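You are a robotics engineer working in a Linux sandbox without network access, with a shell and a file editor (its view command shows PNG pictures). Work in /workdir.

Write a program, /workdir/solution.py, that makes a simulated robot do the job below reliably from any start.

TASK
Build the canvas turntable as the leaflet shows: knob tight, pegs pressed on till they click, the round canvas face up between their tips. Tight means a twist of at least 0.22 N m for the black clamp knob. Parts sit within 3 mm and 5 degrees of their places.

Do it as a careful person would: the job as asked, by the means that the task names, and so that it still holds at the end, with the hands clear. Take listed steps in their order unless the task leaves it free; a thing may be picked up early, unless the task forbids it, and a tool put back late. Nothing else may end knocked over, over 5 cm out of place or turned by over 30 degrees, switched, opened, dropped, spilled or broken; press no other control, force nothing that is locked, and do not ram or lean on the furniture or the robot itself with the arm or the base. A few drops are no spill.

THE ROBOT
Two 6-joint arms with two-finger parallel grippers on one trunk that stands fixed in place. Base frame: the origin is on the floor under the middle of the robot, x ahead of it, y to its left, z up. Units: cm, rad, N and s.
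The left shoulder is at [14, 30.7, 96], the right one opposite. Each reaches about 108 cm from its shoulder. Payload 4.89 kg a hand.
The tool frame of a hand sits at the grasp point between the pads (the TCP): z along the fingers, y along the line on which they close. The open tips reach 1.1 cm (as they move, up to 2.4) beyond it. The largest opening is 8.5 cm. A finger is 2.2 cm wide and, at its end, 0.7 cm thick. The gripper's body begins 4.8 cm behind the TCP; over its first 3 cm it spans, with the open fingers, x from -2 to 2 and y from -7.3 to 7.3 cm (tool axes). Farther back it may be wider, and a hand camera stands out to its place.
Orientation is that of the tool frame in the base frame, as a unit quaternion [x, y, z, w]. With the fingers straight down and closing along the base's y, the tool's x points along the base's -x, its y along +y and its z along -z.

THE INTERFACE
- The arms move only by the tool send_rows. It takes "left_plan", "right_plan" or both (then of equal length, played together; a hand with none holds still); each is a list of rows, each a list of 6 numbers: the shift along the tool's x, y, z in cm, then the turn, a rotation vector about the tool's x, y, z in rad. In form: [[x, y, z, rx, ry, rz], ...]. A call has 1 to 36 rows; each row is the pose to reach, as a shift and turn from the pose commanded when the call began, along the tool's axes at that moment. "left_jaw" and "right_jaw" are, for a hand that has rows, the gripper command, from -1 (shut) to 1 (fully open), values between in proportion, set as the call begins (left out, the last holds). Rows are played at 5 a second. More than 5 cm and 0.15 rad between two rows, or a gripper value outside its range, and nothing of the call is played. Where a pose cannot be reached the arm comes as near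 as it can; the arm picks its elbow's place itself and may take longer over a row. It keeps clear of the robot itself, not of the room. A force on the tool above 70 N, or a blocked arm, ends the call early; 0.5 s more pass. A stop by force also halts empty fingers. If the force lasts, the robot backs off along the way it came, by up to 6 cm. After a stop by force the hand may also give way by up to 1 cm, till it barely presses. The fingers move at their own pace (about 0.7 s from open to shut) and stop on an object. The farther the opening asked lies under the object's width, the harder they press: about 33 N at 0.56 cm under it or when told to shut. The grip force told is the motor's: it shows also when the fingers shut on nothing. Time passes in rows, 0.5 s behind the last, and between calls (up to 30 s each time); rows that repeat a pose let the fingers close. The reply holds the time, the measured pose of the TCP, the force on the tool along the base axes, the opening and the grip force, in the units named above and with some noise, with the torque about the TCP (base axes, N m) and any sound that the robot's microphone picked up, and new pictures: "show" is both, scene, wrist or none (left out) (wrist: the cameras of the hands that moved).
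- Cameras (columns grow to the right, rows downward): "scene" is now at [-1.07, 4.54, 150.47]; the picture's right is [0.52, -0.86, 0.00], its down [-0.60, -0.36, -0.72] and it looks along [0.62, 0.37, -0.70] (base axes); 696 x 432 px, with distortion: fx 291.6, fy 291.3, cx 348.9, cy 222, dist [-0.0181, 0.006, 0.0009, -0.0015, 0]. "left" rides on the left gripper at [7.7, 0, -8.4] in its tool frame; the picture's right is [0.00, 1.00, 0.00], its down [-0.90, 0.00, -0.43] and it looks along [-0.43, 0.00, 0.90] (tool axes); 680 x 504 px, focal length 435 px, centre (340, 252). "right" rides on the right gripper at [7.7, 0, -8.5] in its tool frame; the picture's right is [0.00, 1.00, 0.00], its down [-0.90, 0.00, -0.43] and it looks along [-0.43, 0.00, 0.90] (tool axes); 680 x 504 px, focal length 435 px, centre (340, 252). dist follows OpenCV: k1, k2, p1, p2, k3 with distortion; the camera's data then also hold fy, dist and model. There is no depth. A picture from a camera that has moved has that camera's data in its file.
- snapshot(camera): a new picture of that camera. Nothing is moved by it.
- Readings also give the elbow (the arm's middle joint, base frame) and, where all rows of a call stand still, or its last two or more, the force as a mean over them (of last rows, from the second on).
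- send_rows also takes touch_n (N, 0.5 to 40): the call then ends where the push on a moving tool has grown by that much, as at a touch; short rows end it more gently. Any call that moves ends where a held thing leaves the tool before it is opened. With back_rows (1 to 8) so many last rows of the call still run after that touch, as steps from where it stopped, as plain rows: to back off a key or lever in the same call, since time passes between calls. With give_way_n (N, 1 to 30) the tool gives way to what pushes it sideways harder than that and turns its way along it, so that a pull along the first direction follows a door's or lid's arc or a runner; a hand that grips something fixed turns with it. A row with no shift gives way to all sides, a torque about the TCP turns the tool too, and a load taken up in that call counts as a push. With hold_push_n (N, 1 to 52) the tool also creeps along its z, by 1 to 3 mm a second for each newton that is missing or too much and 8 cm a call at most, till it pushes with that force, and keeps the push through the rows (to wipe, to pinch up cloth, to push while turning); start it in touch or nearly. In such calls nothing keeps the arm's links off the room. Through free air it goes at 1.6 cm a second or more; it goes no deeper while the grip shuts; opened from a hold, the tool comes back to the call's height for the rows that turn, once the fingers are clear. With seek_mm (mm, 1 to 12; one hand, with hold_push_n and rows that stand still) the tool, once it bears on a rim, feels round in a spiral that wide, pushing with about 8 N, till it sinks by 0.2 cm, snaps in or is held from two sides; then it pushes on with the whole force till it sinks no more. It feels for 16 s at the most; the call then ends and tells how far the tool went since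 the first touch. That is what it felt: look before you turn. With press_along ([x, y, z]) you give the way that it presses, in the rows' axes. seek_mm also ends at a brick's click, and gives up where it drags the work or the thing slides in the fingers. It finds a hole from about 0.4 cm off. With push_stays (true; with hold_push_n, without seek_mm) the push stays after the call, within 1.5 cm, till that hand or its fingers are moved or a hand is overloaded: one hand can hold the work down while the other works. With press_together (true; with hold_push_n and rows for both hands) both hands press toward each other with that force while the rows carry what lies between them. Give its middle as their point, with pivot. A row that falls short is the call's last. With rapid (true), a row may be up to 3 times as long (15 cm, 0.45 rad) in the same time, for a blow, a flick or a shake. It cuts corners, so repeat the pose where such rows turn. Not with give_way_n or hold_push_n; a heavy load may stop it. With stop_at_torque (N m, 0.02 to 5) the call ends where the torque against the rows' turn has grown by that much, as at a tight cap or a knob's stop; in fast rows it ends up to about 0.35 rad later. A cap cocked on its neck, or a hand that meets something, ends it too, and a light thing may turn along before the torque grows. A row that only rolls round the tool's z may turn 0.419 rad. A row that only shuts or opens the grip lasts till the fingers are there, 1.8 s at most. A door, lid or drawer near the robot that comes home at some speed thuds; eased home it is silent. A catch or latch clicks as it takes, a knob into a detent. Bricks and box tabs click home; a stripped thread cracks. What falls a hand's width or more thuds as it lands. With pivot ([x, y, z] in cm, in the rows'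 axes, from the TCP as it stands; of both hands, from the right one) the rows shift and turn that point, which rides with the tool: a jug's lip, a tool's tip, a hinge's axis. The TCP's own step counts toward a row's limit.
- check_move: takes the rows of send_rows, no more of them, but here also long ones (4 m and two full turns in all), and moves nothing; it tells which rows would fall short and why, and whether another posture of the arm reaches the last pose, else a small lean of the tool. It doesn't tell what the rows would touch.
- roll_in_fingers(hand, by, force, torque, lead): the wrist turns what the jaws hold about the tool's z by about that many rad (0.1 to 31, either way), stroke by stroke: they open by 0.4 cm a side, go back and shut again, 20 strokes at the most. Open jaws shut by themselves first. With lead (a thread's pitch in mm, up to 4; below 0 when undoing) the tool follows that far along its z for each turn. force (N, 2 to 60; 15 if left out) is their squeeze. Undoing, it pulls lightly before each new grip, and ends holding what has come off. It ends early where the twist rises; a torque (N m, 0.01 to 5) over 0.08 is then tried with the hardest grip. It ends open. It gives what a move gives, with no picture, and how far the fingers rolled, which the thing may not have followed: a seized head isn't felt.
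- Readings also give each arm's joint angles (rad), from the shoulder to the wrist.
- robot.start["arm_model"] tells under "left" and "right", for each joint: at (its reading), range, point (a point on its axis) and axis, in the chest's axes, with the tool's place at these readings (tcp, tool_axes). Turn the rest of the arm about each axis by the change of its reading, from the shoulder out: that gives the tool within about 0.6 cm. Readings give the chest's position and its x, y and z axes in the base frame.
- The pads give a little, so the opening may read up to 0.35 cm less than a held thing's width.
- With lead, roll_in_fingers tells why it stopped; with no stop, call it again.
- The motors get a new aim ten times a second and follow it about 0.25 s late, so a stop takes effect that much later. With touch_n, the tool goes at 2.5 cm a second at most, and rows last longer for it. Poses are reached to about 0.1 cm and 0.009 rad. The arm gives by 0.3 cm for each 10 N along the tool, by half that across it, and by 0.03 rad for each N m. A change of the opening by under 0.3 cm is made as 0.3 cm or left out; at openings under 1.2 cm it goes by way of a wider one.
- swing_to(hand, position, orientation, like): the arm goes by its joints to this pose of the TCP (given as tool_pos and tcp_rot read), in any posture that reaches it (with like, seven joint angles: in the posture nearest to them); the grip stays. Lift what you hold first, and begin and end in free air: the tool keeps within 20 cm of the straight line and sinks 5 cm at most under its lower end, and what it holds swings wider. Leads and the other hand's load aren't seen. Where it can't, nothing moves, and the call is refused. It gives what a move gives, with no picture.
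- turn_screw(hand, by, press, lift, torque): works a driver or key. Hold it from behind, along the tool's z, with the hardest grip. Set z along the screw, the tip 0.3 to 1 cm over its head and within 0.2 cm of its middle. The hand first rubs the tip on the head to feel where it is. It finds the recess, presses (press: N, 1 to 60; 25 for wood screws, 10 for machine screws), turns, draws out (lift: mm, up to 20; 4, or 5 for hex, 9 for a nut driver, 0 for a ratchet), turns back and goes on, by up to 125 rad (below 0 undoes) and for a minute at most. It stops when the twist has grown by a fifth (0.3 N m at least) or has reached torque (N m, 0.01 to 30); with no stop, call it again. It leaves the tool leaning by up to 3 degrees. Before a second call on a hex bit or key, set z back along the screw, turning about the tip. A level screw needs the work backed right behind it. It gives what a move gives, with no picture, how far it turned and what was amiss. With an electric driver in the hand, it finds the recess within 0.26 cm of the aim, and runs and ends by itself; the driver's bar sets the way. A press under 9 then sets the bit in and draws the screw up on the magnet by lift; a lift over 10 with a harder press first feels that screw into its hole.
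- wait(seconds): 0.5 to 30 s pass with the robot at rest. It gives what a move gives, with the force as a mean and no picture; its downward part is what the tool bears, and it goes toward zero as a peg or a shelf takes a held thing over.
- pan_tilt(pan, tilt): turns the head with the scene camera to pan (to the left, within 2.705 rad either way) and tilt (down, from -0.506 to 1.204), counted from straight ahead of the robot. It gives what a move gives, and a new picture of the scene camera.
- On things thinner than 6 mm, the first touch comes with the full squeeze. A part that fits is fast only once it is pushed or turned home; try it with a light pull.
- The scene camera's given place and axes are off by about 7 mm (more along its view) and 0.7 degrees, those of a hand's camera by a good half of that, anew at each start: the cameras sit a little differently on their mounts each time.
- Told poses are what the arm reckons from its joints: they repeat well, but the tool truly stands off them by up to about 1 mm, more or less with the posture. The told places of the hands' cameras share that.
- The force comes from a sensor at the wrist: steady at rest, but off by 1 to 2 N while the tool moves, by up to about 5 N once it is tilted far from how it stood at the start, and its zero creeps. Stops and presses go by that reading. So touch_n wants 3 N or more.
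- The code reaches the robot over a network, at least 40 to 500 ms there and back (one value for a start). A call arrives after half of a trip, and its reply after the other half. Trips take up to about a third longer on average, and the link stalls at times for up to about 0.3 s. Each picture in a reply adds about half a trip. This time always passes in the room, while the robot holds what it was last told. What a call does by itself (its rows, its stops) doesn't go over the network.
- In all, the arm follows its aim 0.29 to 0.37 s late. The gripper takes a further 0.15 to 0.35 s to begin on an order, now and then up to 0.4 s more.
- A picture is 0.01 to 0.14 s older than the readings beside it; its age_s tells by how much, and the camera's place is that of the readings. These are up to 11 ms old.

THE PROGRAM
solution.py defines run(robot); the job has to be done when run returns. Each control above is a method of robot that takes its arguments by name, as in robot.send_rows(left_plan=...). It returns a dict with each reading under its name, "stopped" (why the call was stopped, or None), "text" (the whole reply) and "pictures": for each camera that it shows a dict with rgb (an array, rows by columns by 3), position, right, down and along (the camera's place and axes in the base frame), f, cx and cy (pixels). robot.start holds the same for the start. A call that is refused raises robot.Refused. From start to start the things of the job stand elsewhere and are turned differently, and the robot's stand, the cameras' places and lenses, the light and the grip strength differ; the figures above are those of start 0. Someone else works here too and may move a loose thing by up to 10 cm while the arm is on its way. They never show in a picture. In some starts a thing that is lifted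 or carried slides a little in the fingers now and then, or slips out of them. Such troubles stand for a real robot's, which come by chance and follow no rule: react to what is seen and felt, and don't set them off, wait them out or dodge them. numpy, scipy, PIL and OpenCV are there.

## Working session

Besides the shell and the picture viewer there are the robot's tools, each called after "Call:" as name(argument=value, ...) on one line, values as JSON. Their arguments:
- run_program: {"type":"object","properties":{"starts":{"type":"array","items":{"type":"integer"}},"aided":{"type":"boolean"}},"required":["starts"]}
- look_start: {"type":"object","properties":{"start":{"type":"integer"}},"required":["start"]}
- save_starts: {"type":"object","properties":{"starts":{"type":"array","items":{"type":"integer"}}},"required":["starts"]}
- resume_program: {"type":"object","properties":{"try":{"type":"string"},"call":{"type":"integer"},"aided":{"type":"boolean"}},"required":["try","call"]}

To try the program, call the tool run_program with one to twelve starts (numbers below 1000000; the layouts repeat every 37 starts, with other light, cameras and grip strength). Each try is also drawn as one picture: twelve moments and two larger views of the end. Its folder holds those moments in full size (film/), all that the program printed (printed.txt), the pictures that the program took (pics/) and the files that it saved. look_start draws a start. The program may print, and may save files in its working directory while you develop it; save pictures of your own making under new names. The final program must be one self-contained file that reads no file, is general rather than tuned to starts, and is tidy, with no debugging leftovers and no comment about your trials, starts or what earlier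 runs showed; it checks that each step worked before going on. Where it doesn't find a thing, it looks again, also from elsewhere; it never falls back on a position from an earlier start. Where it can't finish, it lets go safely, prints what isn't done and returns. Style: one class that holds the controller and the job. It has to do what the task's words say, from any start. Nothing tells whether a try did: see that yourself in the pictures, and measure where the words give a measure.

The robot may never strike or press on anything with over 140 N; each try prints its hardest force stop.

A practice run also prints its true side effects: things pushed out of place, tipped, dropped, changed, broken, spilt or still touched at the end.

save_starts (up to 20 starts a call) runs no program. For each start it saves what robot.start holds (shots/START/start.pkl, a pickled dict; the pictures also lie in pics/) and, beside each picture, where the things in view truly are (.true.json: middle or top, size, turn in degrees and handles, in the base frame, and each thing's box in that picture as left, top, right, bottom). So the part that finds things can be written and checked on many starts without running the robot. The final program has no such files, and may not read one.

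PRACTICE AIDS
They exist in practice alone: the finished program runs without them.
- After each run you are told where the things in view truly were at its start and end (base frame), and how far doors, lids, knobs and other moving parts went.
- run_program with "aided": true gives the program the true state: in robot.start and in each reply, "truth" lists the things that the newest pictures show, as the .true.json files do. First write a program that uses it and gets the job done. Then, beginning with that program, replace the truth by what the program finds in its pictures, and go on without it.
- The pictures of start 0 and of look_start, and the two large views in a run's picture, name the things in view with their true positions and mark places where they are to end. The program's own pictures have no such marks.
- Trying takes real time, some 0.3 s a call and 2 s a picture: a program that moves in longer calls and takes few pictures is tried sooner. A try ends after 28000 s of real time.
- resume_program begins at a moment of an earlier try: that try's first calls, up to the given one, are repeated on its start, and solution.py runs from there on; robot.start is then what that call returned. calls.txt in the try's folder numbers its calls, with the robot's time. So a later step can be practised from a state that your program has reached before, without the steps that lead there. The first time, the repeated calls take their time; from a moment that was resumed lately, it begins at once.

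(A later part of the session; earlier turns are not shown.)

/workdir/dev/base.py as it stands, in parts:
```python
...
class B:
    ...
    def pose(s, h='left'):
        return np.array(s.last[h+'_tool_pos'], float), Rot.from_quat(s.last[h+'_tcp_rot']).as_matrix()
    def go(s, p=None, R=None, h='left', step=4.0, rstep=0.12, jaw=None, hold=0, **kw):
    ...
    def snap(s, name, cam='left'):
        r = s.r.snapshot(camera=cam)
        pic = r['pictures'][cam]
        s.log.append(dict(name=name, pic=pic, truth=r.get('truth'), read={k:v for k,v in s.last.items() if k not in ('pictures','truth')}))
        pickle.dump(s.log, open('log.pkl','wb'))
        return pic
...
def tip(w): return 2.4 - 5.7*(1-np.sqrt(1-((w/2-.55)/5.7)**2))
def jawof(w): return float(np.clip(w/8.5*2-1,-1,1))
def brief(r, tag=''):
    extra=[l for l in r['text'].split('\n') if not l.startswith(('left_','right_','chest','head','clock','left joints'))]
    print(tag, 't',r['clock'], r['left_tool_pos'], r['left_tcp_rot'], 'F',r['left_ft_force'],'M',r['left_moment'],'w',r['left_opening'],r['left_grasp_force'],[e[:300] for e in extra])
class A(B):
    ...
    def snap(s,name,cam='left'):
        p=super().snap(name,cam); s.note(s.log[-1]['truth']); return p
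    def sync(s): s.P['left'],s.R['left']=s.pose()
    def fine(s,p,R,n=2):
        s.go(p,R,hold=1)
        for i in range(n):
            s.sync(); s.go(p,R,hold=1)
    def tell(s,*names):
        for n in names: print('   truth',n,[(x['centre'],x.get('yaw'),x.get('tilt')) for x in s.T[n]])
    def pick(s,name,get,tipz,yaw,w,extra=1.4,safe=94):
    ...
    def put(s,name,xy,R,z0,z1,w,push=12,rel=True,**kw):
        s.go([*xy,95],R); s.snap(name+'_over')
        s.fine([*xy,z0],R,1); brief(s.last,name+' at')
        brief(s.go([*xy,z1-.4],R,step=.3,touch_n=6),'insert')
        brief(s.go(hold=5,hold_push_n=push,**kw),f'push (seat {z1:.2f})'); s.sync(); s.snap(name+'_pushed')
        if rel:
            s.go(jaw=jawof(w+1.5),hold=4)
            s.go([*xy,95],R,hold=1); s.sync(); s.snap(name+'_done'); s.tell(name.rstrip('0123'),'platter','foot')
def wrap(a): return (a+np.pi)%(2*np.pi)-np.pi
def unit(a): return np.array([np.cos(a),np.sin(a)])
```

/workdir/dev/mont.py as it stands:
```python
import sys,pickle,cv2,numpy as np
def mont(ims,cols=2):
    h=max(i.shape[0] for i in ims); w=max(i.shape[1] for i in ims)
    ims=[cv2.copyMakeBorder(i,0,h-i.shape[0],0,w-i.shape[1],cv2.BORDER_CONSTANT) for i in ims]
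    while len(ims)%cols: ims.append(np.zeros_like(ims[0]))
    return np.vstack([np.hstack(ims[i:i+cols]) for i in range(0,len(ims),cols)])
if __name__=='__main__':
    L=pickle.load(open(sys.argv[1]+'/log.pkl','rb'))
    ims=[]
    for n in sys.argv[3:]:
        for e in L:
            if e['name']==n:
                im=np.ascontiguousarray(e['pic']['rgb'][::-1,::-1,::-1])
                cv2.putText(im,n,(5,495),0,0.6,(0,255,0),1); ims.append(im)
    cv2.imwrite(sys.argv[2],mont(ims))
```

```bash
cd /workdir; cut -c1-330 $(ls -d runs/*|tail -1)/printed.txt | grep -v 'truth foot' | sed 's/the force on the tool changed by as much as was asked.*//' | head -52
```

```text
washer shut t 13.5 [40.89, 81.07, 77.86] [-0.454, 0.891, 0.0, -0.002] F [0.4, -0.1, -0.1] M [0.0, 0.02, 0.02] w 3.58 32.6 []
washer at t 27.1 [68.89, 50.56, 83.09] [-0.175, 0.985, 0.0, -0.002] F [0.2, -0.4, -1.2] M [0.05, 0.02, 0.01] w 3.55 32.2 []
insert t 29.2 [68.91, 50.56, 82.35] [-0.175, 0.985, 0.0, -0.002] F [0.6, -0.2, -0.3] M [0.03, 0.08, 0.01] w 3.55 32.3 ["stopped in row 5 (left hand): 
push (seat 79.21) t 31.4 [68.94, 50.55, 82.05] [-0.176, 0.984, 0.001, -0.001] F [-1.6, -0.7, 9.8] M [0.08, 0.11, 0.06] w 3.52 31.0 []
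   truth washer [([68.9, 50.5, 80.2], -81.0, 24)]
   truth platter [([51.4, 74.6, 78.7], -16.0, 0)]
bearing shut t 50.7 [72.85, 32.46, 77.39] [-0.001, 1.0, 0.001, -0.001] F [0.3, -0.2, 0.2] M [0.0, 0.04, 0.02] w 3.07 32.3 []
bearing at t 63.3 [68.89, 50.52, 83.4] [-0.17, 0.985, -0.003, 0.0] F [-0.1, -0.5, -0.6] M [0.08, -0.04, 0.02] w 3.07 33.2 []
insert t 65.0 [68.89, 50.54, 82.84] [-0.17, 0.985, -0.003, 0.0] F [-0.6, -0.4, -0.2] M [0.01, -0.05, 0.01] w 3.07 32.6 ["stopped in row 4 (left hand): 
push (seat 79.85) t 67.3 [68.87, 50.53, 80.57] [-0.17, 0.985, -0.002, 0.001] F [0.3, -0.5, -0.9] M [0.07, 0.05, 0.02] w 3.07 32.5 []
   truth bearing [([68.8, 50.5, 77.9], -25.0, 0)]
   truth platter [([51.4, 74.6, 78.7], -16.0, 0)]
platter shut t 86.1 [51.4, 74.66, 81.08] [-0.251, 0.968, 0.0, 0.001] F [-0.6, -0.1, 0.0] M [0.01, -0.06, 0.02] w 2.53 33.3 []
platter at t 97.5 [68.81, 50.51, 86.35] [-0.174, 0.985, -0.002, 0.002] F [0.2, -0.2, -4.1] M [0.03, 0.01, 0.01] w 2.53 33.1 []
insert t 100.8 [68.84, 50.51, 83.82] [-0.174, 0.985, -0.002, 0.002] F [0.4, 0.3, -2.8] M [0.02, -0.06, 0.01] w 2.53 32.7 ["stopped in row 10 (left hand): 
push (seat 83.80) t 103.0 [68.87, 50.5, 83.81] [-0.174, 0.985, -0.001, 0.002] F [-3.0, -0.1, 8.5] M [0.03, 0.05, 0.02] w 2.53 32.9 []
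   truth platter [([68.9, 50.5, 81.4], -25.0, 0)]
   truth platter [([68.9, 50.5, 81.4], -25.0, 0)]
disc top 81.2
arm0 shut t 123.5 [31.67, 67.58, 78.06] [-0.456, 0.89, 0.002, -0.002] F [0.3, 0.1, -0.6] M [0.0, 0.03, 0.01] w 2.21 32.6 []
arm0 at t 138.0 [73.28, 48.55, 85.21] [0.216, 0.976, -0.002, 0.002] F [0.2, -0.4, -1.3] M [0.06, 0.03, 0.01] w 2.21 33.0 []
insert t 140.8 [73.31, 48.56, 83.6] [0.215, 0.977, -0.002, 0.001] F [-0.7, -0.2, 0.3] M [0.06, -0.02, 0.01] w 2.21 32.8 ["stopped in row 7 (left hand): 
push (seat 83.65) t 143.1 [73.34, 48.51, 83.53] [0.216, 0.976, 0.001, 0.001] F [0.5, -0.2, 11.3] M [0.17, 0.22, 0.0] w 2.21 33.0 []
   truth arm [([74.0, 48.2, 82.1], -25.0, 0), ([40.9, 61.8, 76.6], -126.0, 0), ([45.3, 58.6, 76.6], 54.0, 0)]
   truth platter [([68.8, 50.5, 81.4], -24.0, 0)]
arm1 shut t 165.5 [37.18, 65.77, 78.12] [-0.453, 0.891, 0.0, 0.002] F [0.1, -0.3, 0.3] M [0.04, 0.0, 0.0] w 2.21 32.8 []
arm1 at t 181.8 [70.86, 54.92, 85.25] [0.838, 0.546, 0.0, -0.003] F [0.4, -0.3, -0.8] M [0.03, 0.04, 0.01] w 2.21 33.2 []
insert t 184.4 [70.92, 54.89, 83.63] [0.838, 0.546, 0.001, -0.002] F [-0.6, -0.4, 0.8] M [-0.01, -0.08, 0.0] w 2.21 33.0 ["stopped in row 7 (left hand): 
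push (seat 83.65) t 186.7 [70.96, 54.91, 83.58] [0.839, 0.545, -0.003, 0.0] F [-1.8, -0.1, 10.9] M [-0.24, 0.14, -0.06] w 2.21 33.2 []
   truth arm [([74.0, 48.0, 82.1], -26.0, 0), ([71.3, 55.6, 82.1], 66.0, 0), ([40.9, 61.8, 76.6], -126.0, 0), ([45.3, 58.6, 76.6], 54.0, 0)]
   truth platter [([68.8, 50.5, 81.4], -26.0, 0)]
arm2 shut t 210.9 [41.48, 62.6, 78.15] [-0.456, 0.89, 0.001, -0.002] F [0.1, -0.7, -0.7] M [0.08, -0.02, 0.01] w 2.21 33.1 []
arm2 at t 224.8 [64.67, 52.6, 85.29] [0.226, 0.974, 0.0, -0.001] F [0.1, 0.1, -0.6] M [-0.01, 0.01, 0.0] w 2.21 32.6 []
insert t 226.6 [64.64, 52.61, 84.82] [0.226, 0.974, 0.0, -0.001] F [-0.2, 0.2, -0.8] M [-0.03, -0.03, 0.0] w 2.21 33.0 ["stopped in row 4 (left hand): 
push (seat 83.65) t 228.8 [64.56, 52.68, 83.56] [0.226, 0.974, 0.0, -0.005] F [-5.6, -0.3, 11.8] M [0.18, 0.34, 0.01] w 2.21 32.7 []
   truth arm [([74.0, 48.0, 82.1], -27.0, 0), ([71.4, 55.6, 82.1], 65.0, 0), ([63.8, 53.0, 82.1], 154.0, 0), ([45.3, 58.6, 76.6], 54.0, 0)]
   truth platter [([68.9, 50.5, 81.4], -26.0, 0)]
arm3 shut t 250.7 [44.74, 57.84, 78.16] [-0.455, 0.891, -0.002, -0.001] F [0.3, -0.6, -0.6] M [0.09, 0.01, 0.01] w 2.21 32.9 []
arm3 at t 267.0 [66.82, 46.26, 85.31] [0.849, 0.528, -0.004, -0.001] F [0.0, -0.7, -1.0] M [0.1, -0.02, 0.0] w 2.21 32.5 []
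insert t 269.8 [66.87, 46.25, 83.66] [0.85, 0.528, 0.0, -0.001] F [0.0, -0.7, 0.3] M [0.09, 0.02, 0.01] w 2.21 33.0 ["stopped in row 7 (left hand): 
push (seat 83.65) t 272.0 [66.86, 46.2, 83.61] [0.849, 0.528, 0.005, -0.004] F [-2.4, -1.7, 10.8] M [0.31, -0.02, 0.09] w 2.21 32.5 []
   truth arm [([74.0, 48.0, 82.1], -26.0, 0), ([71.4, 55.6, 82.1], 65.0, 0), ([63.8, 53.0, 82.1], 154.0, 0), ([66.4, 45.4, 82.1], -116.0, 0)]
   truth platter [([68.9, 50.5, 81.4], -26.0, 0)]
ring shut t 296.5 [78.44, 27.03, 77.05] [-0.384, 0.923, -0.002, 0.004] F [0.1, 0.0, 3.3] M [0.05, 0.1, 0.01] w 5.79 32.9 []
ring at t 307.6 [68.93, 50.46, 87.09] [-0.174, 0.985, -0.001, 0.002] F [-0.2, -0.1, -0.9] M [0.02, -0.04, 0.0] w 5.76 32.3 []
insert t 311.2 [68.93, 50.49, 84.1] [-0.174, 0.985, -0.001, 0.002] F [0.0, -0.1, 0.5] M [0.02, -0.01, 0.0] w 5.76 31.5 ["stopped in row 12 (left hand): 
push (seat 84.09) t 313.5 [68.96, 50.49, 84.09] [-0.173, 0.985, -0.001, 0.0] F [-3.4, -0.7, 13.1] M [-0.02, 0.06, -0.01] w 5.76 31.7 []
   truth ring [([68.9, 50.4, 82.6], -75.0, 0)]
   truth platter [([68.9, 50.5, 81.4], -26.0, 0)]
knob shut t 333.2 [84.56, 20.8, 77.48] [-0.382, 0.924, -0.001, 0.003] F [0.1, -0.9, 0.3] M [0.15, 0.0, 0.02] w 4.19 33.1 []
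knob at t 345.6 [68.89, 50.43, 87.68] [-0.173, 0.985, -0.001, -0.001] F [0.2, -0.4, -1.1] M [0.05, 0.01, 0.01] w 4.19 32.5 []
insert t 347.4 [68.92, 50.47, 86.73] [-0.173, 0.985, 0.0, -0.001] F [-0.6, 0.0, -0.2] M [0.07, 0.01, 0.01] w 4.19 32.8 []
```

```bash
cd /workdir; cat > dev/kin.py <<'E'
import numpy as np, pickle
from scipy.spatial.transform import Rotation as Rot
from scipy.optimize import least_squares
np.set_printoptions(precision=2,suppress=True,linewidth=200)
st=pickle.load(open('/workdir/shots/0/start.pkl','rb'))
def fk(h,q):
    m=st['arm_model'][h]; R=np.eye(3); t=np.array([0,0,96.]); pts=[]
    for a,p,q0,qi in zip(m['axis'],m['point'],m['at'],q):
        p=np.array(p); pts.append(R@p+t)
        if not any(a): continue
        Q=Rot.from_rotvec(np.array(a)*(qi-q0)).as_matrix()
        t=t+R@(p-Q@p); R=R@Q
    return R@np.array(m['tcp'])+t, R@np.array(m['tool_axes']).T, np.array(pts)
def ik(h,p,R,q0):
    rg=np.array(st['arm_model'][h]['range']); ix=[0,1,3,4,5,6]
    def full(x): q=np.zeros(7); q[ix]=x; return q
    def f(x):
        a,B,_=fk(h,full(x)); return np.r_[a-p,30*Rot.from_matrix(R.T@B).as_rotvec()]
    o=least_squares(f,np.clip(np.array(q0)[ix],rg[ix,0]+1e-3,rg[ix,1]-1e-3),bounds=(rg[ix,0],rg[ix,1]))
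    return full(o.x),np.linalg.norm(o.fun)
def down(yaw, tilt=0.0, roll=0.):
    return Rot.from_euler('z', yaw).as_matrix() @ Rot.from_euler('y', -tilt).as_matrix() @ np.diag([-1., 1., -1.])@Rot.from_euler('z', roll).as_matrix()
if __name__=='__main__':
    r=np.radians
    for F in [(68.9,50.5),(68,53.7),(66,55.2),(70,56),(58.7,47.3),(57.6,51.3)]:
        for t in (45,52,60):
          for dh in (0,):
            hd=np.arctan2(F[1]+42,F[0]-6)+r(dh); R=down(hd,r(t))
            p=np.r_[np.array(F)-8.3*np.array([np.cos(hd),np.sin(hd)]),81.4]-2.35*R[:,2]
            q,e=ik('right',p,R,[.8,1,0,.6,2,1.57,0]); print(F,t,round(np.degrees(hd)),q,round(e,2),fk('right',q)[2][4])
    for hd in (10,20,30,45):
      for roll in (90,-90):
        for t,c,z in ((75,(88.4,35.3),79.9),(90,(64,50),86.5),(90,(57.6,51.3),86.5)):
            R=down(r(hd),r(t),r(roll)); p=np.r_[np.array(c)-6.8*np.array([np.cos(r(hd)),np.sin(r(hd))]),z]
            q,e=ik('left',p,R,[0,0,0,2,.4,-1.57,-np.sign(roll)*1.57]); P=fk('left',q)[2]; print(hd,roll,t,c,q,round(e,2),P[4],P[5])
E
python3 dev/kin.py; grep -n "" runs/007_start0/calls.txt | sed -n '148,191p' | awk '{printf "%s %s %s; ",$1,$2,$4}'
```

```text
(68.9, 50.5) 45 56 [ 0.81  1.27  0.    0.71  2.76  1.46 -0.11] 0.0 [58.03 14.21 93.15]
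(68.9, 50.5) 52 56 [ 0.81  1.28  0.    0.78  2.96  1.44 -0.1 ] 0.0 [57.39 13.08 89.91]
(68.9, 50.5) 60 56 [ 0.81  1.31  0.    0.81  3.17  1.43 -0.08] 0.0 [56.97 12.18 86.04]
(68, 53.7) 45 57 [ 0.84  1.35  0.    0.53  2.66  1.46 -0.11] 0.0 [58.   17.2  93.15]
(68, 53.7) 52 57 [ 0.84  1.35  0.    0.62  2.88  1.45 -0.1 ] 0.0 [57.38 16.05 89.9 ]
(68, 53.7) 60 57 [ 0.83  1.38  0.    0.67  3.09  1.43 -0.08] 0.0 [56.98 15.15 86.04]
(66, 55.2) 45 58 [ 0.86  1.36  0.    0.51  2.65  1.46 -0.11] 0.0 [56.8  18.49 93.15]
(66, 55.2) 52 58 [ 0.86  1.36  0.    0.61  2.87  1.45 -0.1 ] 0.0 [56.21 17.33 89.9 ]
(66, 55.2) 60 58 [ 0.86  1.39  0.    0.65  3.08  1.43 -0.08] 0.0 [55.83 16.42 86.04]
(70, 56) 45 57 [ 0.84  1.59  0.    0.03  2.41  1.46 -0.11] 0.2 [59.82 19.38 93.1 ]
(70, 56) 52 57 [ 0.84  1.51  0.    0.29  2.7   1.45 -0.09] 0.0 [59.32 18.42 89.9 ]
(70, 56) 60 57 [ 0.84  1.52  0.    0.38  2.93  1.44 -0.08] 0.0 [58.91 17.53 86.04]
(58.7, 47.3) 45 59 [ 0.86  1.06  0.    1.16  3.    1.45 -0.12] 0.0 [49.93 10.3  93.16]
(58.7, 47.3) 52 59 [ 0.86  1.09  0.    1.21  3.19  1.43 -0.11] 0.0 [49.37  9.11 89.91]
(58.7, 47.3) 60 59 [ 0.85  1.14  0.    1.23  3.4   1.41 -0.09] 0.0 [49.01  8.16 86.05]
(57.6, 51.3) 45 61 [ 0.9   1.12  0.    1.02  2.92  1.45 -0.12] 0.0 [49.96 14.1  93.15]
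(57.6, 51.3) 52 61 [ 0.89  1.15  0.    1.07  3.12  1.43 -0.11] 0.0 [49.43 12.9  89.91]
(57.6, 51.3) 60 61 [ 0.89  1.19  0.    1.1   3.33  1.42 -0.09] 0.0 [49.09 11.96 86.05]
10 90 75 (88.4, 35.3) [ 0.43  1.48  0.    0.52 -1.15 -2.97 -3.05] 33.11 [76.64  9.09 83.58] [71.38 -2.47 83.58]
10 90 90 (64, 50) [ 0.49  0.85  0.    1.75 -0.55 -2.97 -3.05] 34.24 [51.86 17.03 90.69] [45.94  5.79 90.69]
10 90 90 (57.6, 51.3) [ 0.62  0.74  0.    2.05 -0.36 -2.97 -3.05] 32.88 [39.87 17.14 90.55] [32.53  6.77 90.55]
10 -90 75 (88.4, 35.3) [-0.03  0.78  0.    1.67  0.62 -1.71 -1.53] 0.0 [60.93 42.84 95.81] [61.29 30.14 95.82]
10 -90 90 (64, 50) [-0.6   0.41  0.    2.55  1.38 -1.14 -1.57] 0.0 [26.27 55.09 96.5 ] [33.46 44.63 96.5 ]
10 -90 90 (57.6, 51.3) [-0.86  0.37  0.    2.74  1.53 -0.89 -1.57] 0.0 [17.44 54.21 96.5 ] [27.06 45.93 96.5 ]
20 90 75 (88.4, 35.3) [ 0.41  1.49  0.    0.49 -1.15 -2.97 -3.05] 28.19 [77.47 10.07 83.77] [72.4  -1.58 83.77]
20 90 90 (64, 50) [ 0.43  0.88  0.    1.67 -0.61 -2.97 -3.05] 29.51 [55.44 18.68 90.57] [50.18  7.12 90.57]
20 90 90 (57.6, 51.3) [ 0.52  0.78  0.    1.94 -0.45 -2.97 -3.05] 28.5 [45.7  18.73 90.48] [39.45  7.67 90.48]
20 -90 75 (88.4, 35.3) [ 0.07  0.83  0.    1.57  0.54 -1.97 -1.46] 0.0 [63.68 37.48 95.76] [62.84 24.8  95.77]
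20 -90 90 (64, 50) [-0.39  0.42  0.    2.51  1.36 -1.53 -1.57] 0.0 [30.02 51.15 96.5 ] [34.86 39.4  96.5 ]
20 -90 90 (57.6, 51.3) [-0.58  0.37  0.    2.7   1.5  -1.34 -1.57] 0.0 [21.5  51.33 96.5 ] [28.46 40.7  96.5 ]
30 90 75 (88.4, 35.3) [ 0.39  1.5   0.    0.46 -1.15 -2.95 -3.05] 23.48 [78.39 11.16 84.31] [73.52 -0.58 84.31]
30 90 90 (64, 50) [ 0.38  0.91  0.    1.59 -0.66 -2.97 -3.05] 24.81 [58.6  20.39 90.44] [53.93  8.58 90.44]
30 90 90 (57.6, 51.3) [ 0.44  0.81  0.    1.85 -0.51 -2.97 -3.05] 24.06 [50.1  20.57 90.38] [44.72  9.06 90.38]
30 -90 75 (88.4, 35.3) [ 0.15  0.9   0.    1.42  0.42 -2.21 -1.37] 0.0 [67.3  32.32 95.63] [65.46 19.75 95.63]
30 -90 90 (64, 50) [-0.2   0.45  0.    2.42  1.3  -1.9  -1.57] 0.0 [34.68 46.97 96.5 ] [37.14 34.51 96.5 ]
30 -90 90 (57.6, 51.3) [-0.31  0.39  0.    2.61  1.43 -1.79 -1.57] 0.0 [26.89 47.91 96.5 ] [30.74 35.81 96.5 ]
45 90 75 (88.4, 35.3) [ 0.36  1.51  0.    0.41 -1.15 -2.92 -3.05] 17.12 [79.8  13.06 85.45] [75.27  1.19 85.45]
45 90 90 (64, 50) [ 0.31  0.96  0.    1.49 -0.74 -2.97 -3.05] 17.88 [62.82 23.1  90.26] [58.96 11.   90.26]
45 90 90 (57.6, 51.3) [ 0.34  0.86  0.    1.73 -0.6  -2.97 -3.05] 17.46 [55.41 23.56 90.22] [51.14 11.6  90.22]
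45 -90 75 (88.4, 35.3) [ 0.23  1.07  0.    1.07  0.1  -2.53 -1.18] 0.0 [74.35 25.31 95.08] [71.46 12.94 95.09]
45 -90 90 (64, 50) [ 0.01  0.53  0.    2.23  1.18 -2.37 -1.57] 0.0 [42.25 40.78 96.5 ] [42.07 28.08 96.5 ]
45 -90 90 (57.6, 51.3) [-0.03  0.45  0.    2.41  1.29 -2.33 -1.57] 0.0 [35.33 42.08 96.5 ] [35.67 29.38 96.5 ]
148:148 283.1 send_rows; 149:149 284.4 send_rows; 150:150 286.8 send_rows; 151:151 287.2 snapshot; 152:152 289.5 send_rows; 153:153 291.0 send_rows; 154:154 293.9 send_rows; 155:155 296.5 send_rows; 156:156 298.7 send_rows; 157:157 299.2 snapshot; 158:158 301.2 send_rows; 159:159 303.8 send_rows; 160:160 304.2 snapshot; 161:161 306.1 send_rows; 162:162 307.6 send_rows; 163:163 311.2 send_rows; 164:164 313.5 send_rows; 165:165 313.9 snapshot; 166:166 317.0 send_rows; 167:167 318.8 send_rows; 168:168 319.2 snapshot; 169:169 320.7 send_rows; 170:170 323.7 send_rows; 171:171 324.1 snapshot; 172:172 326.4 send_rows; 173:173 327.8 send_rows; 174:174 330.7 send_rows; 175:175 333.2 send_rows; 176:176 335.4 send_rows; 177:177 335.8 snapshot; 178:178 337.9 send_rows; 179:179 341.6 send_rows; 180:180 342.1 snapshot; 181:181 344.1 send_rows; 182:182 345.6 send_rows; 183:183 347.4 send_rows; 184:184 349.7 send_rows; 185:185 350.1 snapshot; 186:186 380.8 roll_in_fingers; 187:187 381.2 snapshot; 188:188 413.1 roll_in_fingers; 189:189 413.5 snapshot; 190:190 445.7 roll_in_fingers; 191:191 446.1 snapshot; 
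```

```bash
cd /workdir; cat > dev/e5.py <<'E'
def rb(x,tag=''): print(tag,'R:',x['right_tool_pos'],x['right_ft_force'],x['right_opening'],x['right_joint angles'],x['stopped'])
def run(robot):
    b = A(robot); r = np.radians
    b.snap('s0'); b.snap('sc','scene'); F=np.array(b.T['foot'][0]['centre'][:2]); top=81.2
    y0=r(b.T['platter'][0]['yaw']); want=np.arctan2(F[1]+42,F[0]-6)
    hd=want+wrap((y0-want)*4)/4; R=down(hd,r(52)); p=np.r_[F-8.4*unit(hd),81.4]-2.35*R[:,2]
    print('hd',np.degrees(hd),p)
    rb(b.go(p+np.r_[-6*unit(hd),12],R,h='right',jaw=jawof(4.6),hold=1),'pre')
    b.P['right'],b.R['right']=b.pose('right')
    rb(b.go(p+[0,0,3],R,h='right',hold=1),'over'); b.snap('fork_over','right')
    rb(b.go(p,R,h='right',step=.6,hold=1,touch_n=5),'down')
    rb(b.go(h='right',jaw=jawof(2.6),hold=3),'fork'); b.snap('fork','right'); b.snap('forkL'); b.tell('platter','foot')
    b.pick('knob',lambda:b.T['knob'][0]['centre'][:2],75.3,r(45),4.1,1.4)
    off=.4+tip(4.1)
    b.go([*F,95],down(r(100)))
    b.put('knob',F,down(r(180)),top+3.8+off,top+2.9+off,4.1,push=5,rel=False); b.tell('knob','platter')
    print(b.last['text'])
    for i in range(9):
        n=14; slow=i>=5
        if not slow:
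            rows=[[0,0,.125*.39*k/6.283,0,0,.39*k] for k in range(1,n+1)]
        else:
            rows=[[0,0,.125*.15*k/6.283,0,0,.15*k] for k in range(1,37)]
        b.last=robot.send_rows(left_plan=rows,stop_at_torque=.15); brief(b.last,f'turn{i}'); rb(b.last); b.snap(f'turn{i}','right'); b.tell('knob','platter','foot')
        if b.last['stopped']: break
        b.last=robot.send_rows(left_plan=[[0]*6]*2,left_jaw=jawof(5.4))
        b.last=robot.send_rows(left_plan=[[0,0,0,0,0,-rows[-1][5]*k/14] for k in range(1,15)])
        b.last=robot.send_rows(left_plan=[[0]*6]*2,left_jaw=-1); brief(b.last,'regrip')
    for i in range(8):
        b.last=robot.send_rows(left_plan=[[0,0,0,0,0,.015*k] for k in (1,2,3,3,3)]); brief(b.last,'creep'); rb(b.last)
        if abs(b.last['left_moment'][2])>.4: break
    b.snap('tight','right'); b.tell('knob','platter','foot')
    b.last=robot.send_rows(left_plan=[[0]*6]*3,left_jaw=jawof(5.6)); b.sync()
    b.go([*F,95],hold=1); b.sync()
    j=b.last['left_joint angles'][6]
    b.last=robot.send_rows(left_plan=[[0,0,0,0,0,j*k/10] for k in range(1,11)]); b.sync(); print(b.last['left_joint angles'])
    b.snap('knob_done')
    y0=r(b.T['platter'][0]['yaw'])
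    rb(b.go(h='right',jaw=jawof(4.6),hold=2)); rb(b.go(p+[0,0,5],R,h='right')); rb(b.go([45,0,105],down(0),h='right'))
    b.snap('free'); b.tell('platter')
E
cat dev/base.py dev/e5.py > solution.py
```

```text
(no output)
```

Call:
resume_program(try="runs/007_start0", call=167, aided=true)

```text
start 0: the program ran to its end; ended at 492 s after 76 calls; force stops 0; side effects: none; picture: runs/008_start0/film.png
truly, at the start (base frame, cm): turntable foot middle [68.9, 50.5, 77.2], turned -70.0 degrees; bronze thrust washer middle [40.9, 81.1, 75.9], turned -36.0 degrees; ball bearing middle [72.8, 32.5, 75.4], turned -45.0 degrees; aluminium platter middle [51.4, 74.6, 78.7], turned -16.0 degrees; purple turntable arm middle [32.2, 68.3, 76.6], turned 54.0 degrees; purple turntable arm middle [36.6, 65.0, 76.6], turned -126.0 degrees; purple turntable arm middle [40.9, 61.8, 76.6], turned -126.0 degrees; purple turntable arm middle [45.3, 58.6, 76.6], turned 54.0 degrees; yellow clamp ring middle [78.4, 27.0, 75.5], turned -45.0 degrees; round blank canvas middle [88.4, 35.3, 79.7], turned -45.0 degrees; black clamp knob middle [84.5, 20.8, 75.8], turned -45.0 degrees; orange canvas peg middle [68.2, 26.6, 77.2], turned -45.0 degrees; orange canvas peg middle [72.0, 22.8, 77.2], turned -45.0 degrees; orange canvas peg middle [75.8, 18.9, 77.2], turned -45.0 degrees; orange canvas peg middle [79.6, 15.1, 77.2], turned -45.0 degrees; arm board middle [43.8, 70.3, 75.4], turned -36.0 degrees
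truly, at the end (base frame, cm): turntable foot middle [68.9, 50.5, 77.2], turned -70.0 degrees; aluminium platter middle [68.9, 50.5, 81.4], turned -28.0 degrees; purple turntable arm middle [73.9, 47.8, 82.1], turned -29.0 degrees; purple turntable arm middle [71.6, 55.5, 82.1], turned 63.0 degrees; purple turntable arm middle [63.9, 53.2, 82.1], turned 152.0 degrees; purple turntable arm middle [66.2, 45.5, 82.1], turned -116.0 degrees; yellow clamp ring middle [68.9, 50.4, 82.6], turned -77.0 degrees; round blank canvas middle [88.4, 35.3, 79.7], turned -45.0 degrees; black clamp knob middle [68.9, 50.5, 84.1], turned 78.0 degrees; orange canvas peg middle [68.2, 26.6, 77.2], turned -45.0 degrees; orange canvas peg middle [72.0, 22.8, 77.2], turned -45.0 degrees; orange canvas peg middle [75.8, 18.9, 77.2], turned -45.0 degrees; orange canvas peg middle [79.6, 15.1, 77.2], turned -45.0 degrees; turntable leaflet middle [88.4, 71.7, 87.3], turned -54.0 degrees; canvas board middle [83.1, 30.0, 76.4], turned -45.0 degrees; arm board middle [43.8, 70.3, 75.4], turned -36.0 degrees
 the commanded pose is now the measured one
   truth knob [([68.9, 50.5, 84.1], 97.0, 0)]
   truth platter [([68.9, 50.5, 81.4], -25.0, 0)]
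   truth foot [([68.9, 50.5, 77.2], -70.0, 0)]
creep t 461.4 [68.89, 50.51, 85.54] [0.78, 0.626, 0.0, 0.001] F [-0.2, -0.5, -0.6] M [0.12, 0.01, 0.0] w 4.06 32.3 []
 R: [64.44, 41.4, 82.91] [0.8, 0.6, 1.0] 2.59 [0.761, 1.281, 0.0, 0.768, 2.929, 1.293, -0.223] None
creep t 463.4 [68.89, 50.5, 85.54] [0.792, 0.611, -0.001, -0.001] F [1.0, -0.7, -0.7] M [0.07, 0.08, 0.1] w 4.06 32.6 []
 R: [64.42, 41.41, 82.92] [-0.1, 1.3, 1.3] 2.62 [0.761, 1.281, 0.0, 0.768, 2.929, 1.293, -0.223] None
creep t 465.5 [68.89, 50.5, 85.54] [0.805, 0.593, 0.0, -0.001] F [0.6, -0.6, -0.9] M [0.06, 0.04, 0.13] w 4.06 32.8 []
 R: [64.42, 41.41, 82.92] [0.0, 1.4, 1.6] 2.62 [0.761, 1.281, 0.0, 0.768, 2.929, 1.293, -0.223] None
creep t 467.7 [68.89, 50.5, 85.54] [0.818, 0.575, -0.001, 0.0] F [-0.1, -0.9, -0.5] M [0.11, -0.03, 0.14] w 4.06 33.3 []
 R: [64.42, 41.41, 82.92] [0.1, 1.8, 1.3] 2.62 [0.761, 1.281, 0.0, 0.768, 2.929, 1.293, -0.223] None
creep t 469.8 [68.89, 50.5, 85.54] [0.831, 0.556, -0.001, 0.001] F [-0.2, -0.5, -0.4] M [0.04, -0.08, 0.17] w 4.06 32.7 []
 R: [64.41, 41.42, 82.92] [-0.6, 1.6, 1.3] 2.62 [0.761, 1.281, 0.0, 0.768, 2.929, 1.293, -0.223] None
creep t 471.9 [68.89, 50.5, 85.54] [0.843, 0.537, -0.001, 0.001] F [0.3, -0.7, -0.8] M [0.05, 0.0, 0.2] w 4.06 33.3 []
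 R: [64.41, 41.42, 82.92] [-0.7, 1.9, 1.3] 2.62 [0.761, 1.281, 0.0, 0.768, 2.929, 1.292, -0.223] None
creep t 473.9 [68.89, 50.5, 85.54] [0.854, 0.52, -0.001, 0.0] F [0.2, -0.4, -0.8] M [0.01, -0.04, 0.22] w 4.06 32.4 []
 R: [64.4, 41.43, 82.92] [-1.0, 1.9, 1.5] 2.62 [0.761, 1.281, 0.0, 0.768, 2.929, 1.292, -0.223] None
creep t 475.9 [68.9, 50.49, 85.54] [0.867, 0.499, -0.001, 0.0] F [0.3, -1.1, -1.0] M [0.12, -0.02, 0.27] w 4.06 32.6 []
 R: [64.39, 41.44, 82.92] [-1.2, 2.5, 1.8] 2.69 [0.761, 1.281, 0.0, 0.768, 2.929, 1.292, -0.223] None
   truth knob [([68.9, 50.5, 84.1], 77.0, 0)]
   truth platter [([68.9, 50.5, 81.4], -30.0, 0)]
   truth foot [([68.9, 50.5, 77.2], -70.0, 0)]
[-0.349, 0.393, 0.0, 1.599, 1.99, 1.567, -0.002]
 R: [64.45, 41.4, 82.92] [1.2, 1.0, 1.0] 4.61 [0.761, 1.281, 0.0, 0.768, 2.929, 1.293, -0.223] None
 R: [64.47, 41.37, 87.93] [0.8, 1.0, 1.2] 4.64 [0.761, 1.21, 0.0, 0.782, 2.869, 1.293, -0.223] None
 R: [45.06, 0.03, 104.94] [0.6, 0.1, 0.9] 4.64 [0.586, 0.176, 0.0, 1.621, 1.803, 1.569, 0.588] None
   truth platter [([68.9, 50.5, 81.4], -28.0, 0)]
```

```bash
cd /workdir; ls runs
```

```text
002_start1
004_start0
005_start0
006_start0
007_start0
008_start0
```

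```bash
cd /workdir; cut -c1-260 runs/008_start0/printed.txt | grep -v -E 'truth foot|^(left|right|chest|head)' | head -56; python3 dev/mont.py runs/008_start0 v.png fork forkL knob_pushed turn0 tight knob_done
```

```text
hd 63.999999999999986 [64.4058956  41.28572048 82.84680447]
pre R: [61.79, 35.92, 94.86] [0.5, 1.2, 1.6] 4.61 [0.733, 0.958, 0.0, 1.094, 2.92, 1.271, -0.246] None
over R: [64.45, 41.23, 85.94] [1.9, 1.4, 1.2] 4.64 [0.761, 1.234, 0.0, 0.785, 2.899, 1.292, -0.225] None
down R: [64.48, 41.24, 82.94] [0.6, 1.1, 1.3] 4.61 [0.761, 1.278, 0.0, 0.775, 2.932, 1.293, -0.225] None
fork R: [64.48, 41.23, 82.94] [1.0, 1.1, 1.1] 2.62 [0.761, 1.278, 0.0, 0.775, 2.932, 1.293, -0.225] None
   truth platter [([68.9, 50.5, 81.4], -26.0, 0)]
knob shut t 347.5 [84.56, 20.82, 77.48] [-0.382, 0.924, -0.002, 0.001] F [0.1, -0.4, -0.5] M [0.07, -0.01, 0.01] w 4.19 32.6 []
knob at t 362.2 [68.93, 50.49, 87.66] [1.0, -0.001, 0.001, 0.001] F [0.1, -0.3, -0.3] M [0.05, 0.01, 0.0] w 4.19 32.9 []
insert t 364.3 [68.93, 50.52, 86.56] [1.0, -0.001, 0.001, 0.0] F [-0.2, -1.0, 0.2] M [0.19, 0.0, 0.02] w 4.19 33.0 ["stopped in row 5 (left hand): the force on the tool changed by as much as was asked; the commanded pose now lies on the row's line, as far alon
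push (seat 86.70) t 366.6 [68.94, 50.52, 86.55] [1.0, -0.001, 0.001, 0.0] F [-1.5, -1.3, 6.4] M [0.18, 0.04, 0.02] w 4.19 32.4 []
   truth knob [([68.9, 50.5, 84.9], 90.0, 0)]
   truth platter [([68.9, 50.5, 81.4], -26.0, 0)]
clock: 366.6
turn0 t 371.6 [68.94, 50.54, 86.43] [0.915, 0.404, 0.0, -0.001] F [-1.0, -1.3, 6.0] M [0.06, 0.02, 0.05] w 4.19 32.7 []
 R: [64.5, 41.33, 82.95] [0.8, 0.8, 1.0] 2.59 [0.761, 1.281, 0.0, 0.768, 2.929, 1.293, -0.225] None
   truth knob [([68.9, 50.5, 84.8], 138.0, 0)]
   truth platter [([68.9, 50.5, 81.4], -27.0, 0)]
regrip t 380.5 [68.93, 50.51, 86.17] [1.0, 0.002, 0.0, 0.001] F [-0.2, 0.0, -0.4] M [0.05, -0.04, 0.01] w 4.06 33.0 []
turn1 t 385.6 [68.91, 50.54, 86.05] [0.916, 0.402, -0.001, 0.0] F [0.3, -0.2, -0.4] M [0.02, -0.02, 0.05] w 4.06 32.6 []
 R: [64.51, 41.33, 82.93] [0.3, 0.9, 1.1] 2.62 [0.761, 1.281, 0.0, 0.768, 2.929, 1.293, -0.225] None
   truth knob [([68.9, 50.5, 84.6], -175.0, 0)]
   truth platter [([68.9, 50.5, 81.4], -28.0, 0)]
regrip t 394.7 [68.91, 50.53, 86.08] [1.0, 0.001, 0.001, 0.001] F [0.1, -0.4, -0.7] M [0.06, 0.01, 0.0] w 4.16 33.0 []
turn2 t 398.6 [68.9, 50.54, 85.99] [0.916, 0.4, 0.0, 0.001] F [0.1, -0.4, -0.4] M [0.04, -0.01, 0.03] w 4.16 32.7 []
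 R: [64.51, 41.33, 82.93] [0.7, 1.0, 1.3] 2.62 [0.761, 1.281, 0.0, 0.768, 2.929, 1.293, -0.225] None
   truth knob [([68.9, 50.5, 84.5], -128.0, 0)]
   truth platter [([68.9, 50.5, 81.4], -28.0, 0)]
regrip t 407.5 [68.89, 50.53, 86.0] [1.0, 0.001, 0.001, 0.001] F [0.2, -1.0, -0.7] M [0.13, 0.0, 0.01] w 4.16 33.1 []
turn3 t 411.4 [68.92, 50.53, 85.88] [0.916, 0.401, 0.001, 0.001] F [-0.4, -0.5, 1.8] M [0.08, -0.04, 0.03] w 4.16 32.3 []
 R: [64.51, 41.33, 82.93] [0.4, 0.6, 0.9] 2.62 [0.761, 1.281, 0.0, 0.768, 2.929, 1.293, -0.225] None
   truth knob [([68.9, 50.5, 84.4], -81.0, 0)]
   truth platter [([68.9, 50.5, 81.4], -28.0, 0)]
regrip t 420.4 [68.91, 50.51, 85.83] [1.0, 0.002, 0.001, -0.002] F [-0.1, -0.1, -0.2] M [0.03, -0.03, 0.0] w 4.13 32.8 []
turn4 t 425.1 [68.9, 50.54, 85.72] [0.915, 0.404, 0.0, -0.001] F [0.1, -0.4, -0.7] M [0.06, 0.02, 0.04] w 4.13 32.7 []
 R: [64.51, 41.33, 82.93] [0.6, 0.7, 1.0] 2.62 [0.761, 1.281, 0.0, 0.768, 2.929, 1.293, -0.225] None
   truth knob [([68.9, 50.5, 84.3], -33.0, 0)]
   truth platter [([68.9, 50.5, 81.4], -28.0, 0)]
regrip t 433.9 [68.9, 50.54, 85.74] [1.0, 0.0, -0.001, 0.001] F [-0.6, -0.4, -0.5] M [0.06, -0.1, 0.01] w 4.16 32.2 []
turn5 t 442.1 [68.89, 50.52, 85.6] [0.903, 0.429, 0.0, 0.001] F [0.0, -0.5, -0.7] M [0.07, 0.0, 0.04] w 4.16 32.3 []
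 R: [64.51, 41.33, 82.93] [0.6, 0.6, 1.1] 2.62 [0.761, 1.281, 0.0, 0.768, 2.929, 1.293, -0.225] None
   truth knob [([68.9, 50.5, 84.2], 18.0, 0)]
   truth platter [([68.9, 50.5, 81.4], -28.0, 0)]
regrip t 450.9 [68.9, 50.52, 85.62] [1.0, 0.002, 0.0, 0.001] F [0.2, -0.4, -1.3] M [0.07, 0.02, 0.01] w 4.06 33.3 []
turn6 t 458.7 [68.89, 50.52, 85.55] [0.767, 0.641, -0.001, 0.0] F [-0.7, -0.3, -0.4] M [0.09, -0.01, -0.11] w 4.06 32.3 ['stopped in row 35 (left hand): the torque grew by the amount asked; the commanded pose is now the measured one']
 R: [64.52, 41.33, 82.93] [2.3, 0.6, 1.5] 2.62 [0.761, 1.281, 0.0, 0.768, 2.929, 1.293, -0.223] stopped in row 35 (left hand): the torque grew by the amount asked; the commanded pose is now the measured one
   truth knob [([68.9, 50.5, 84.1], 97.0, 0)]
   truth platter [([68.9, 50.5, 81.4], -25.0, 0)]
creep t 461.4 [68.89, 50.51, 85.54] [0.78, 0.626, 0.0, 0.001] F [-0.2, -0.5, -0.6] M [0.12, 0.01, 0.0] w 4.06 32.3 []
 R: [64.44, 41.4, 82.91] [0.8, 0.6, 1.0] 2.59 [0.761, 1.281, 0.0, 0.768, 2.929, 1.293, -0.223] None
creep t 463.4 [68.89, 50.5, 85.54] [0.792, 0.611, -0.001, -0.001] F [1.0, -0.7, -0.7] M [0.07, 0.08, 0.1] w 4.06 32.6 []
 R: [64.42, 41.41, 82.92] [-0.1, 1.3, 1.3] 2.62 [0.761, 1.281, 0.0, 0.768, 2.929, 1.293, -0.223] None
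creep t 465.5 [68.89, 50.5, 85.54] [0.805, 0.593, 0.0, -0.001] F [0.6, -0.6, -0.9] M [0.06, 0.04, 0.13] w 4.06 32.8 []
 R: [64.42, 41.41, 82.92] [0.0, 1.4, 1.6] 2.62 [0.761, 1.281, 0.0, 0.768, 2.929, 1.293, -0.223] None
creep t 467.7 [68.89, 50.5, 85.54] [0.818, 0.575, -0.001, 0.0] F [-0.1, -0.9, -0.5] M [0.11, -0.03, 0.14] w 4.06 33.3 []
 R: [64.42, 41.41, 82.92] [0.1, 1.8, 1.3] 2.62 [0.761, 1.281, 0.0, 0.768, 2.929, 1.293, -0.223] None
creep t 469.8 [68.89, 50.5, 85.54] [0.831, 0.556, -0.001, 0.001] F [-0.2, -0.5, -0.4] M [0.04, -0.08, 0.17] w 4.06 32.7 []
```

View /workdir/v.png

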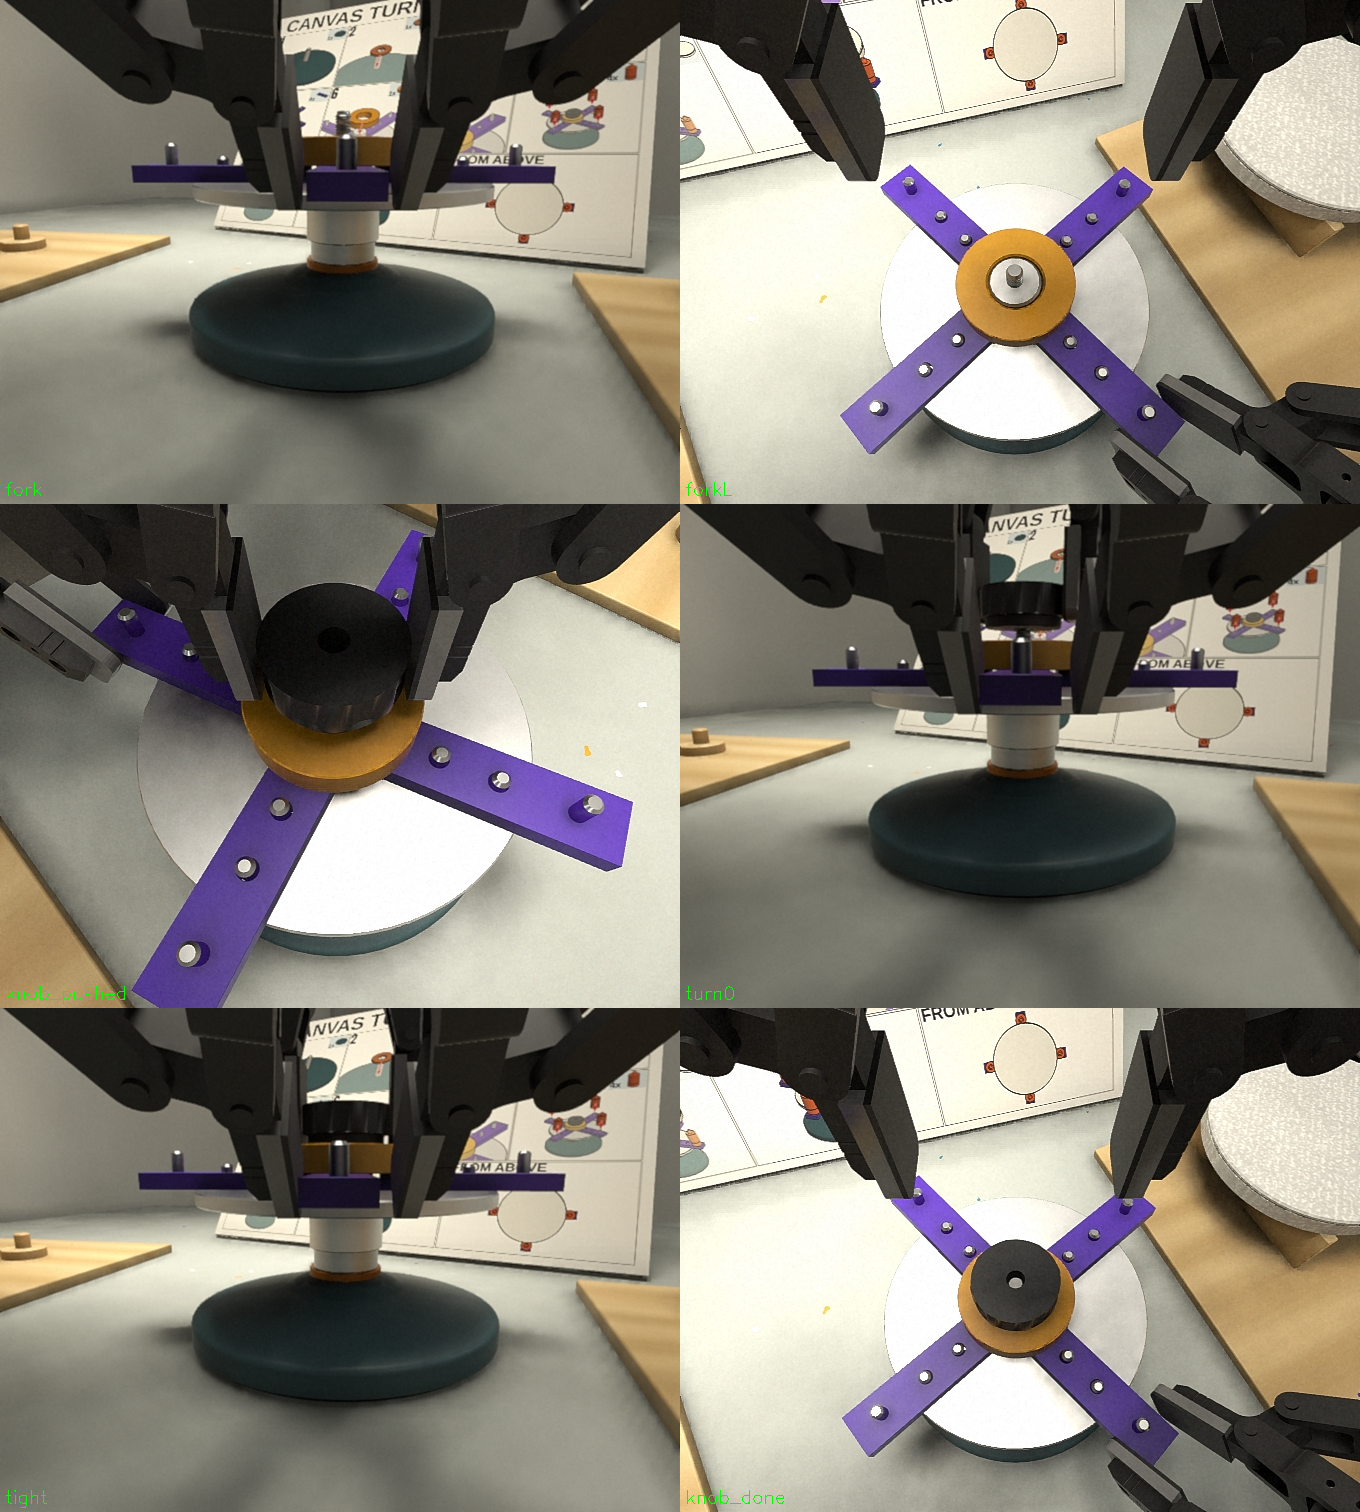

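```bash
cd /workdir; tail -3 runs/008_start0/calls.txt; cat > dev/e6.py <<'E'
def run(robot):
    b = A(robot); r = np.radians
    b.snap('s0'); b.snap('sc','scene'); F=np.array(b.T['foot'][0]['centre'][:2]); top=81.2
    pegs=[(68.2,26.6),(72.0,22.8),(75.8,18.9),(79.6,15.1)]
    arms=[np.array(a['centre'][:2]) for a in b.T['arm']]
    for k,xy in enumerate(pegs):
        b.pick(f'peg{k}',lambda:xy,75.9,r(45),2.4)
        off=1.0+tip(2.4)
        b.go([*F,96],down(r(20))); b.snap('look'); b.tell('arm')
        a=min(b.T['arm'],key=lambda a:np.linalg.norm(a['centre'][:2]-arms[k])); S=np.array(a['centre'][:2])+2.62*unit(r(a['yaw']))
        R=down(r(20))
        b.go([*S,92],R)
        b.fine([*S,top+2.3+off],R,1); brief(b.last,'at')
        brief(b.go([*S,top+.4+off],R,step=.3,touch_n=5),f'insert (seat {top+.8+off:.2f})'); b.snap(f'peg{k}_in'); b.tell('peg')
        for f in ((10,15,20,25,30,35) if k==0 else (35,)):
            brief(b.go(hold=6,hold_push_n=f),f'push {f}'); b.sync()
            if 'click' in b.last['text']: break
        b.snap(f'peg{k}_pushed'); b.tell('peg','platter','foot')
        b.go(jaw=jawof(4),hold=3); b.go([*S,95],R,hold=1); b.sync()
    b.go([*F,96],down(r(20))); b.snap('pegs_done'); b.tell('peg','platter','foot')
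    b.go([62,35,102],down(r(20)),hold=1)
E
cat dev/base.py dev/e6.py > solution.py
```

```text
241 487.8 s send_rows
242 491.4 s send_rows
243 491.8 s snapshot
```

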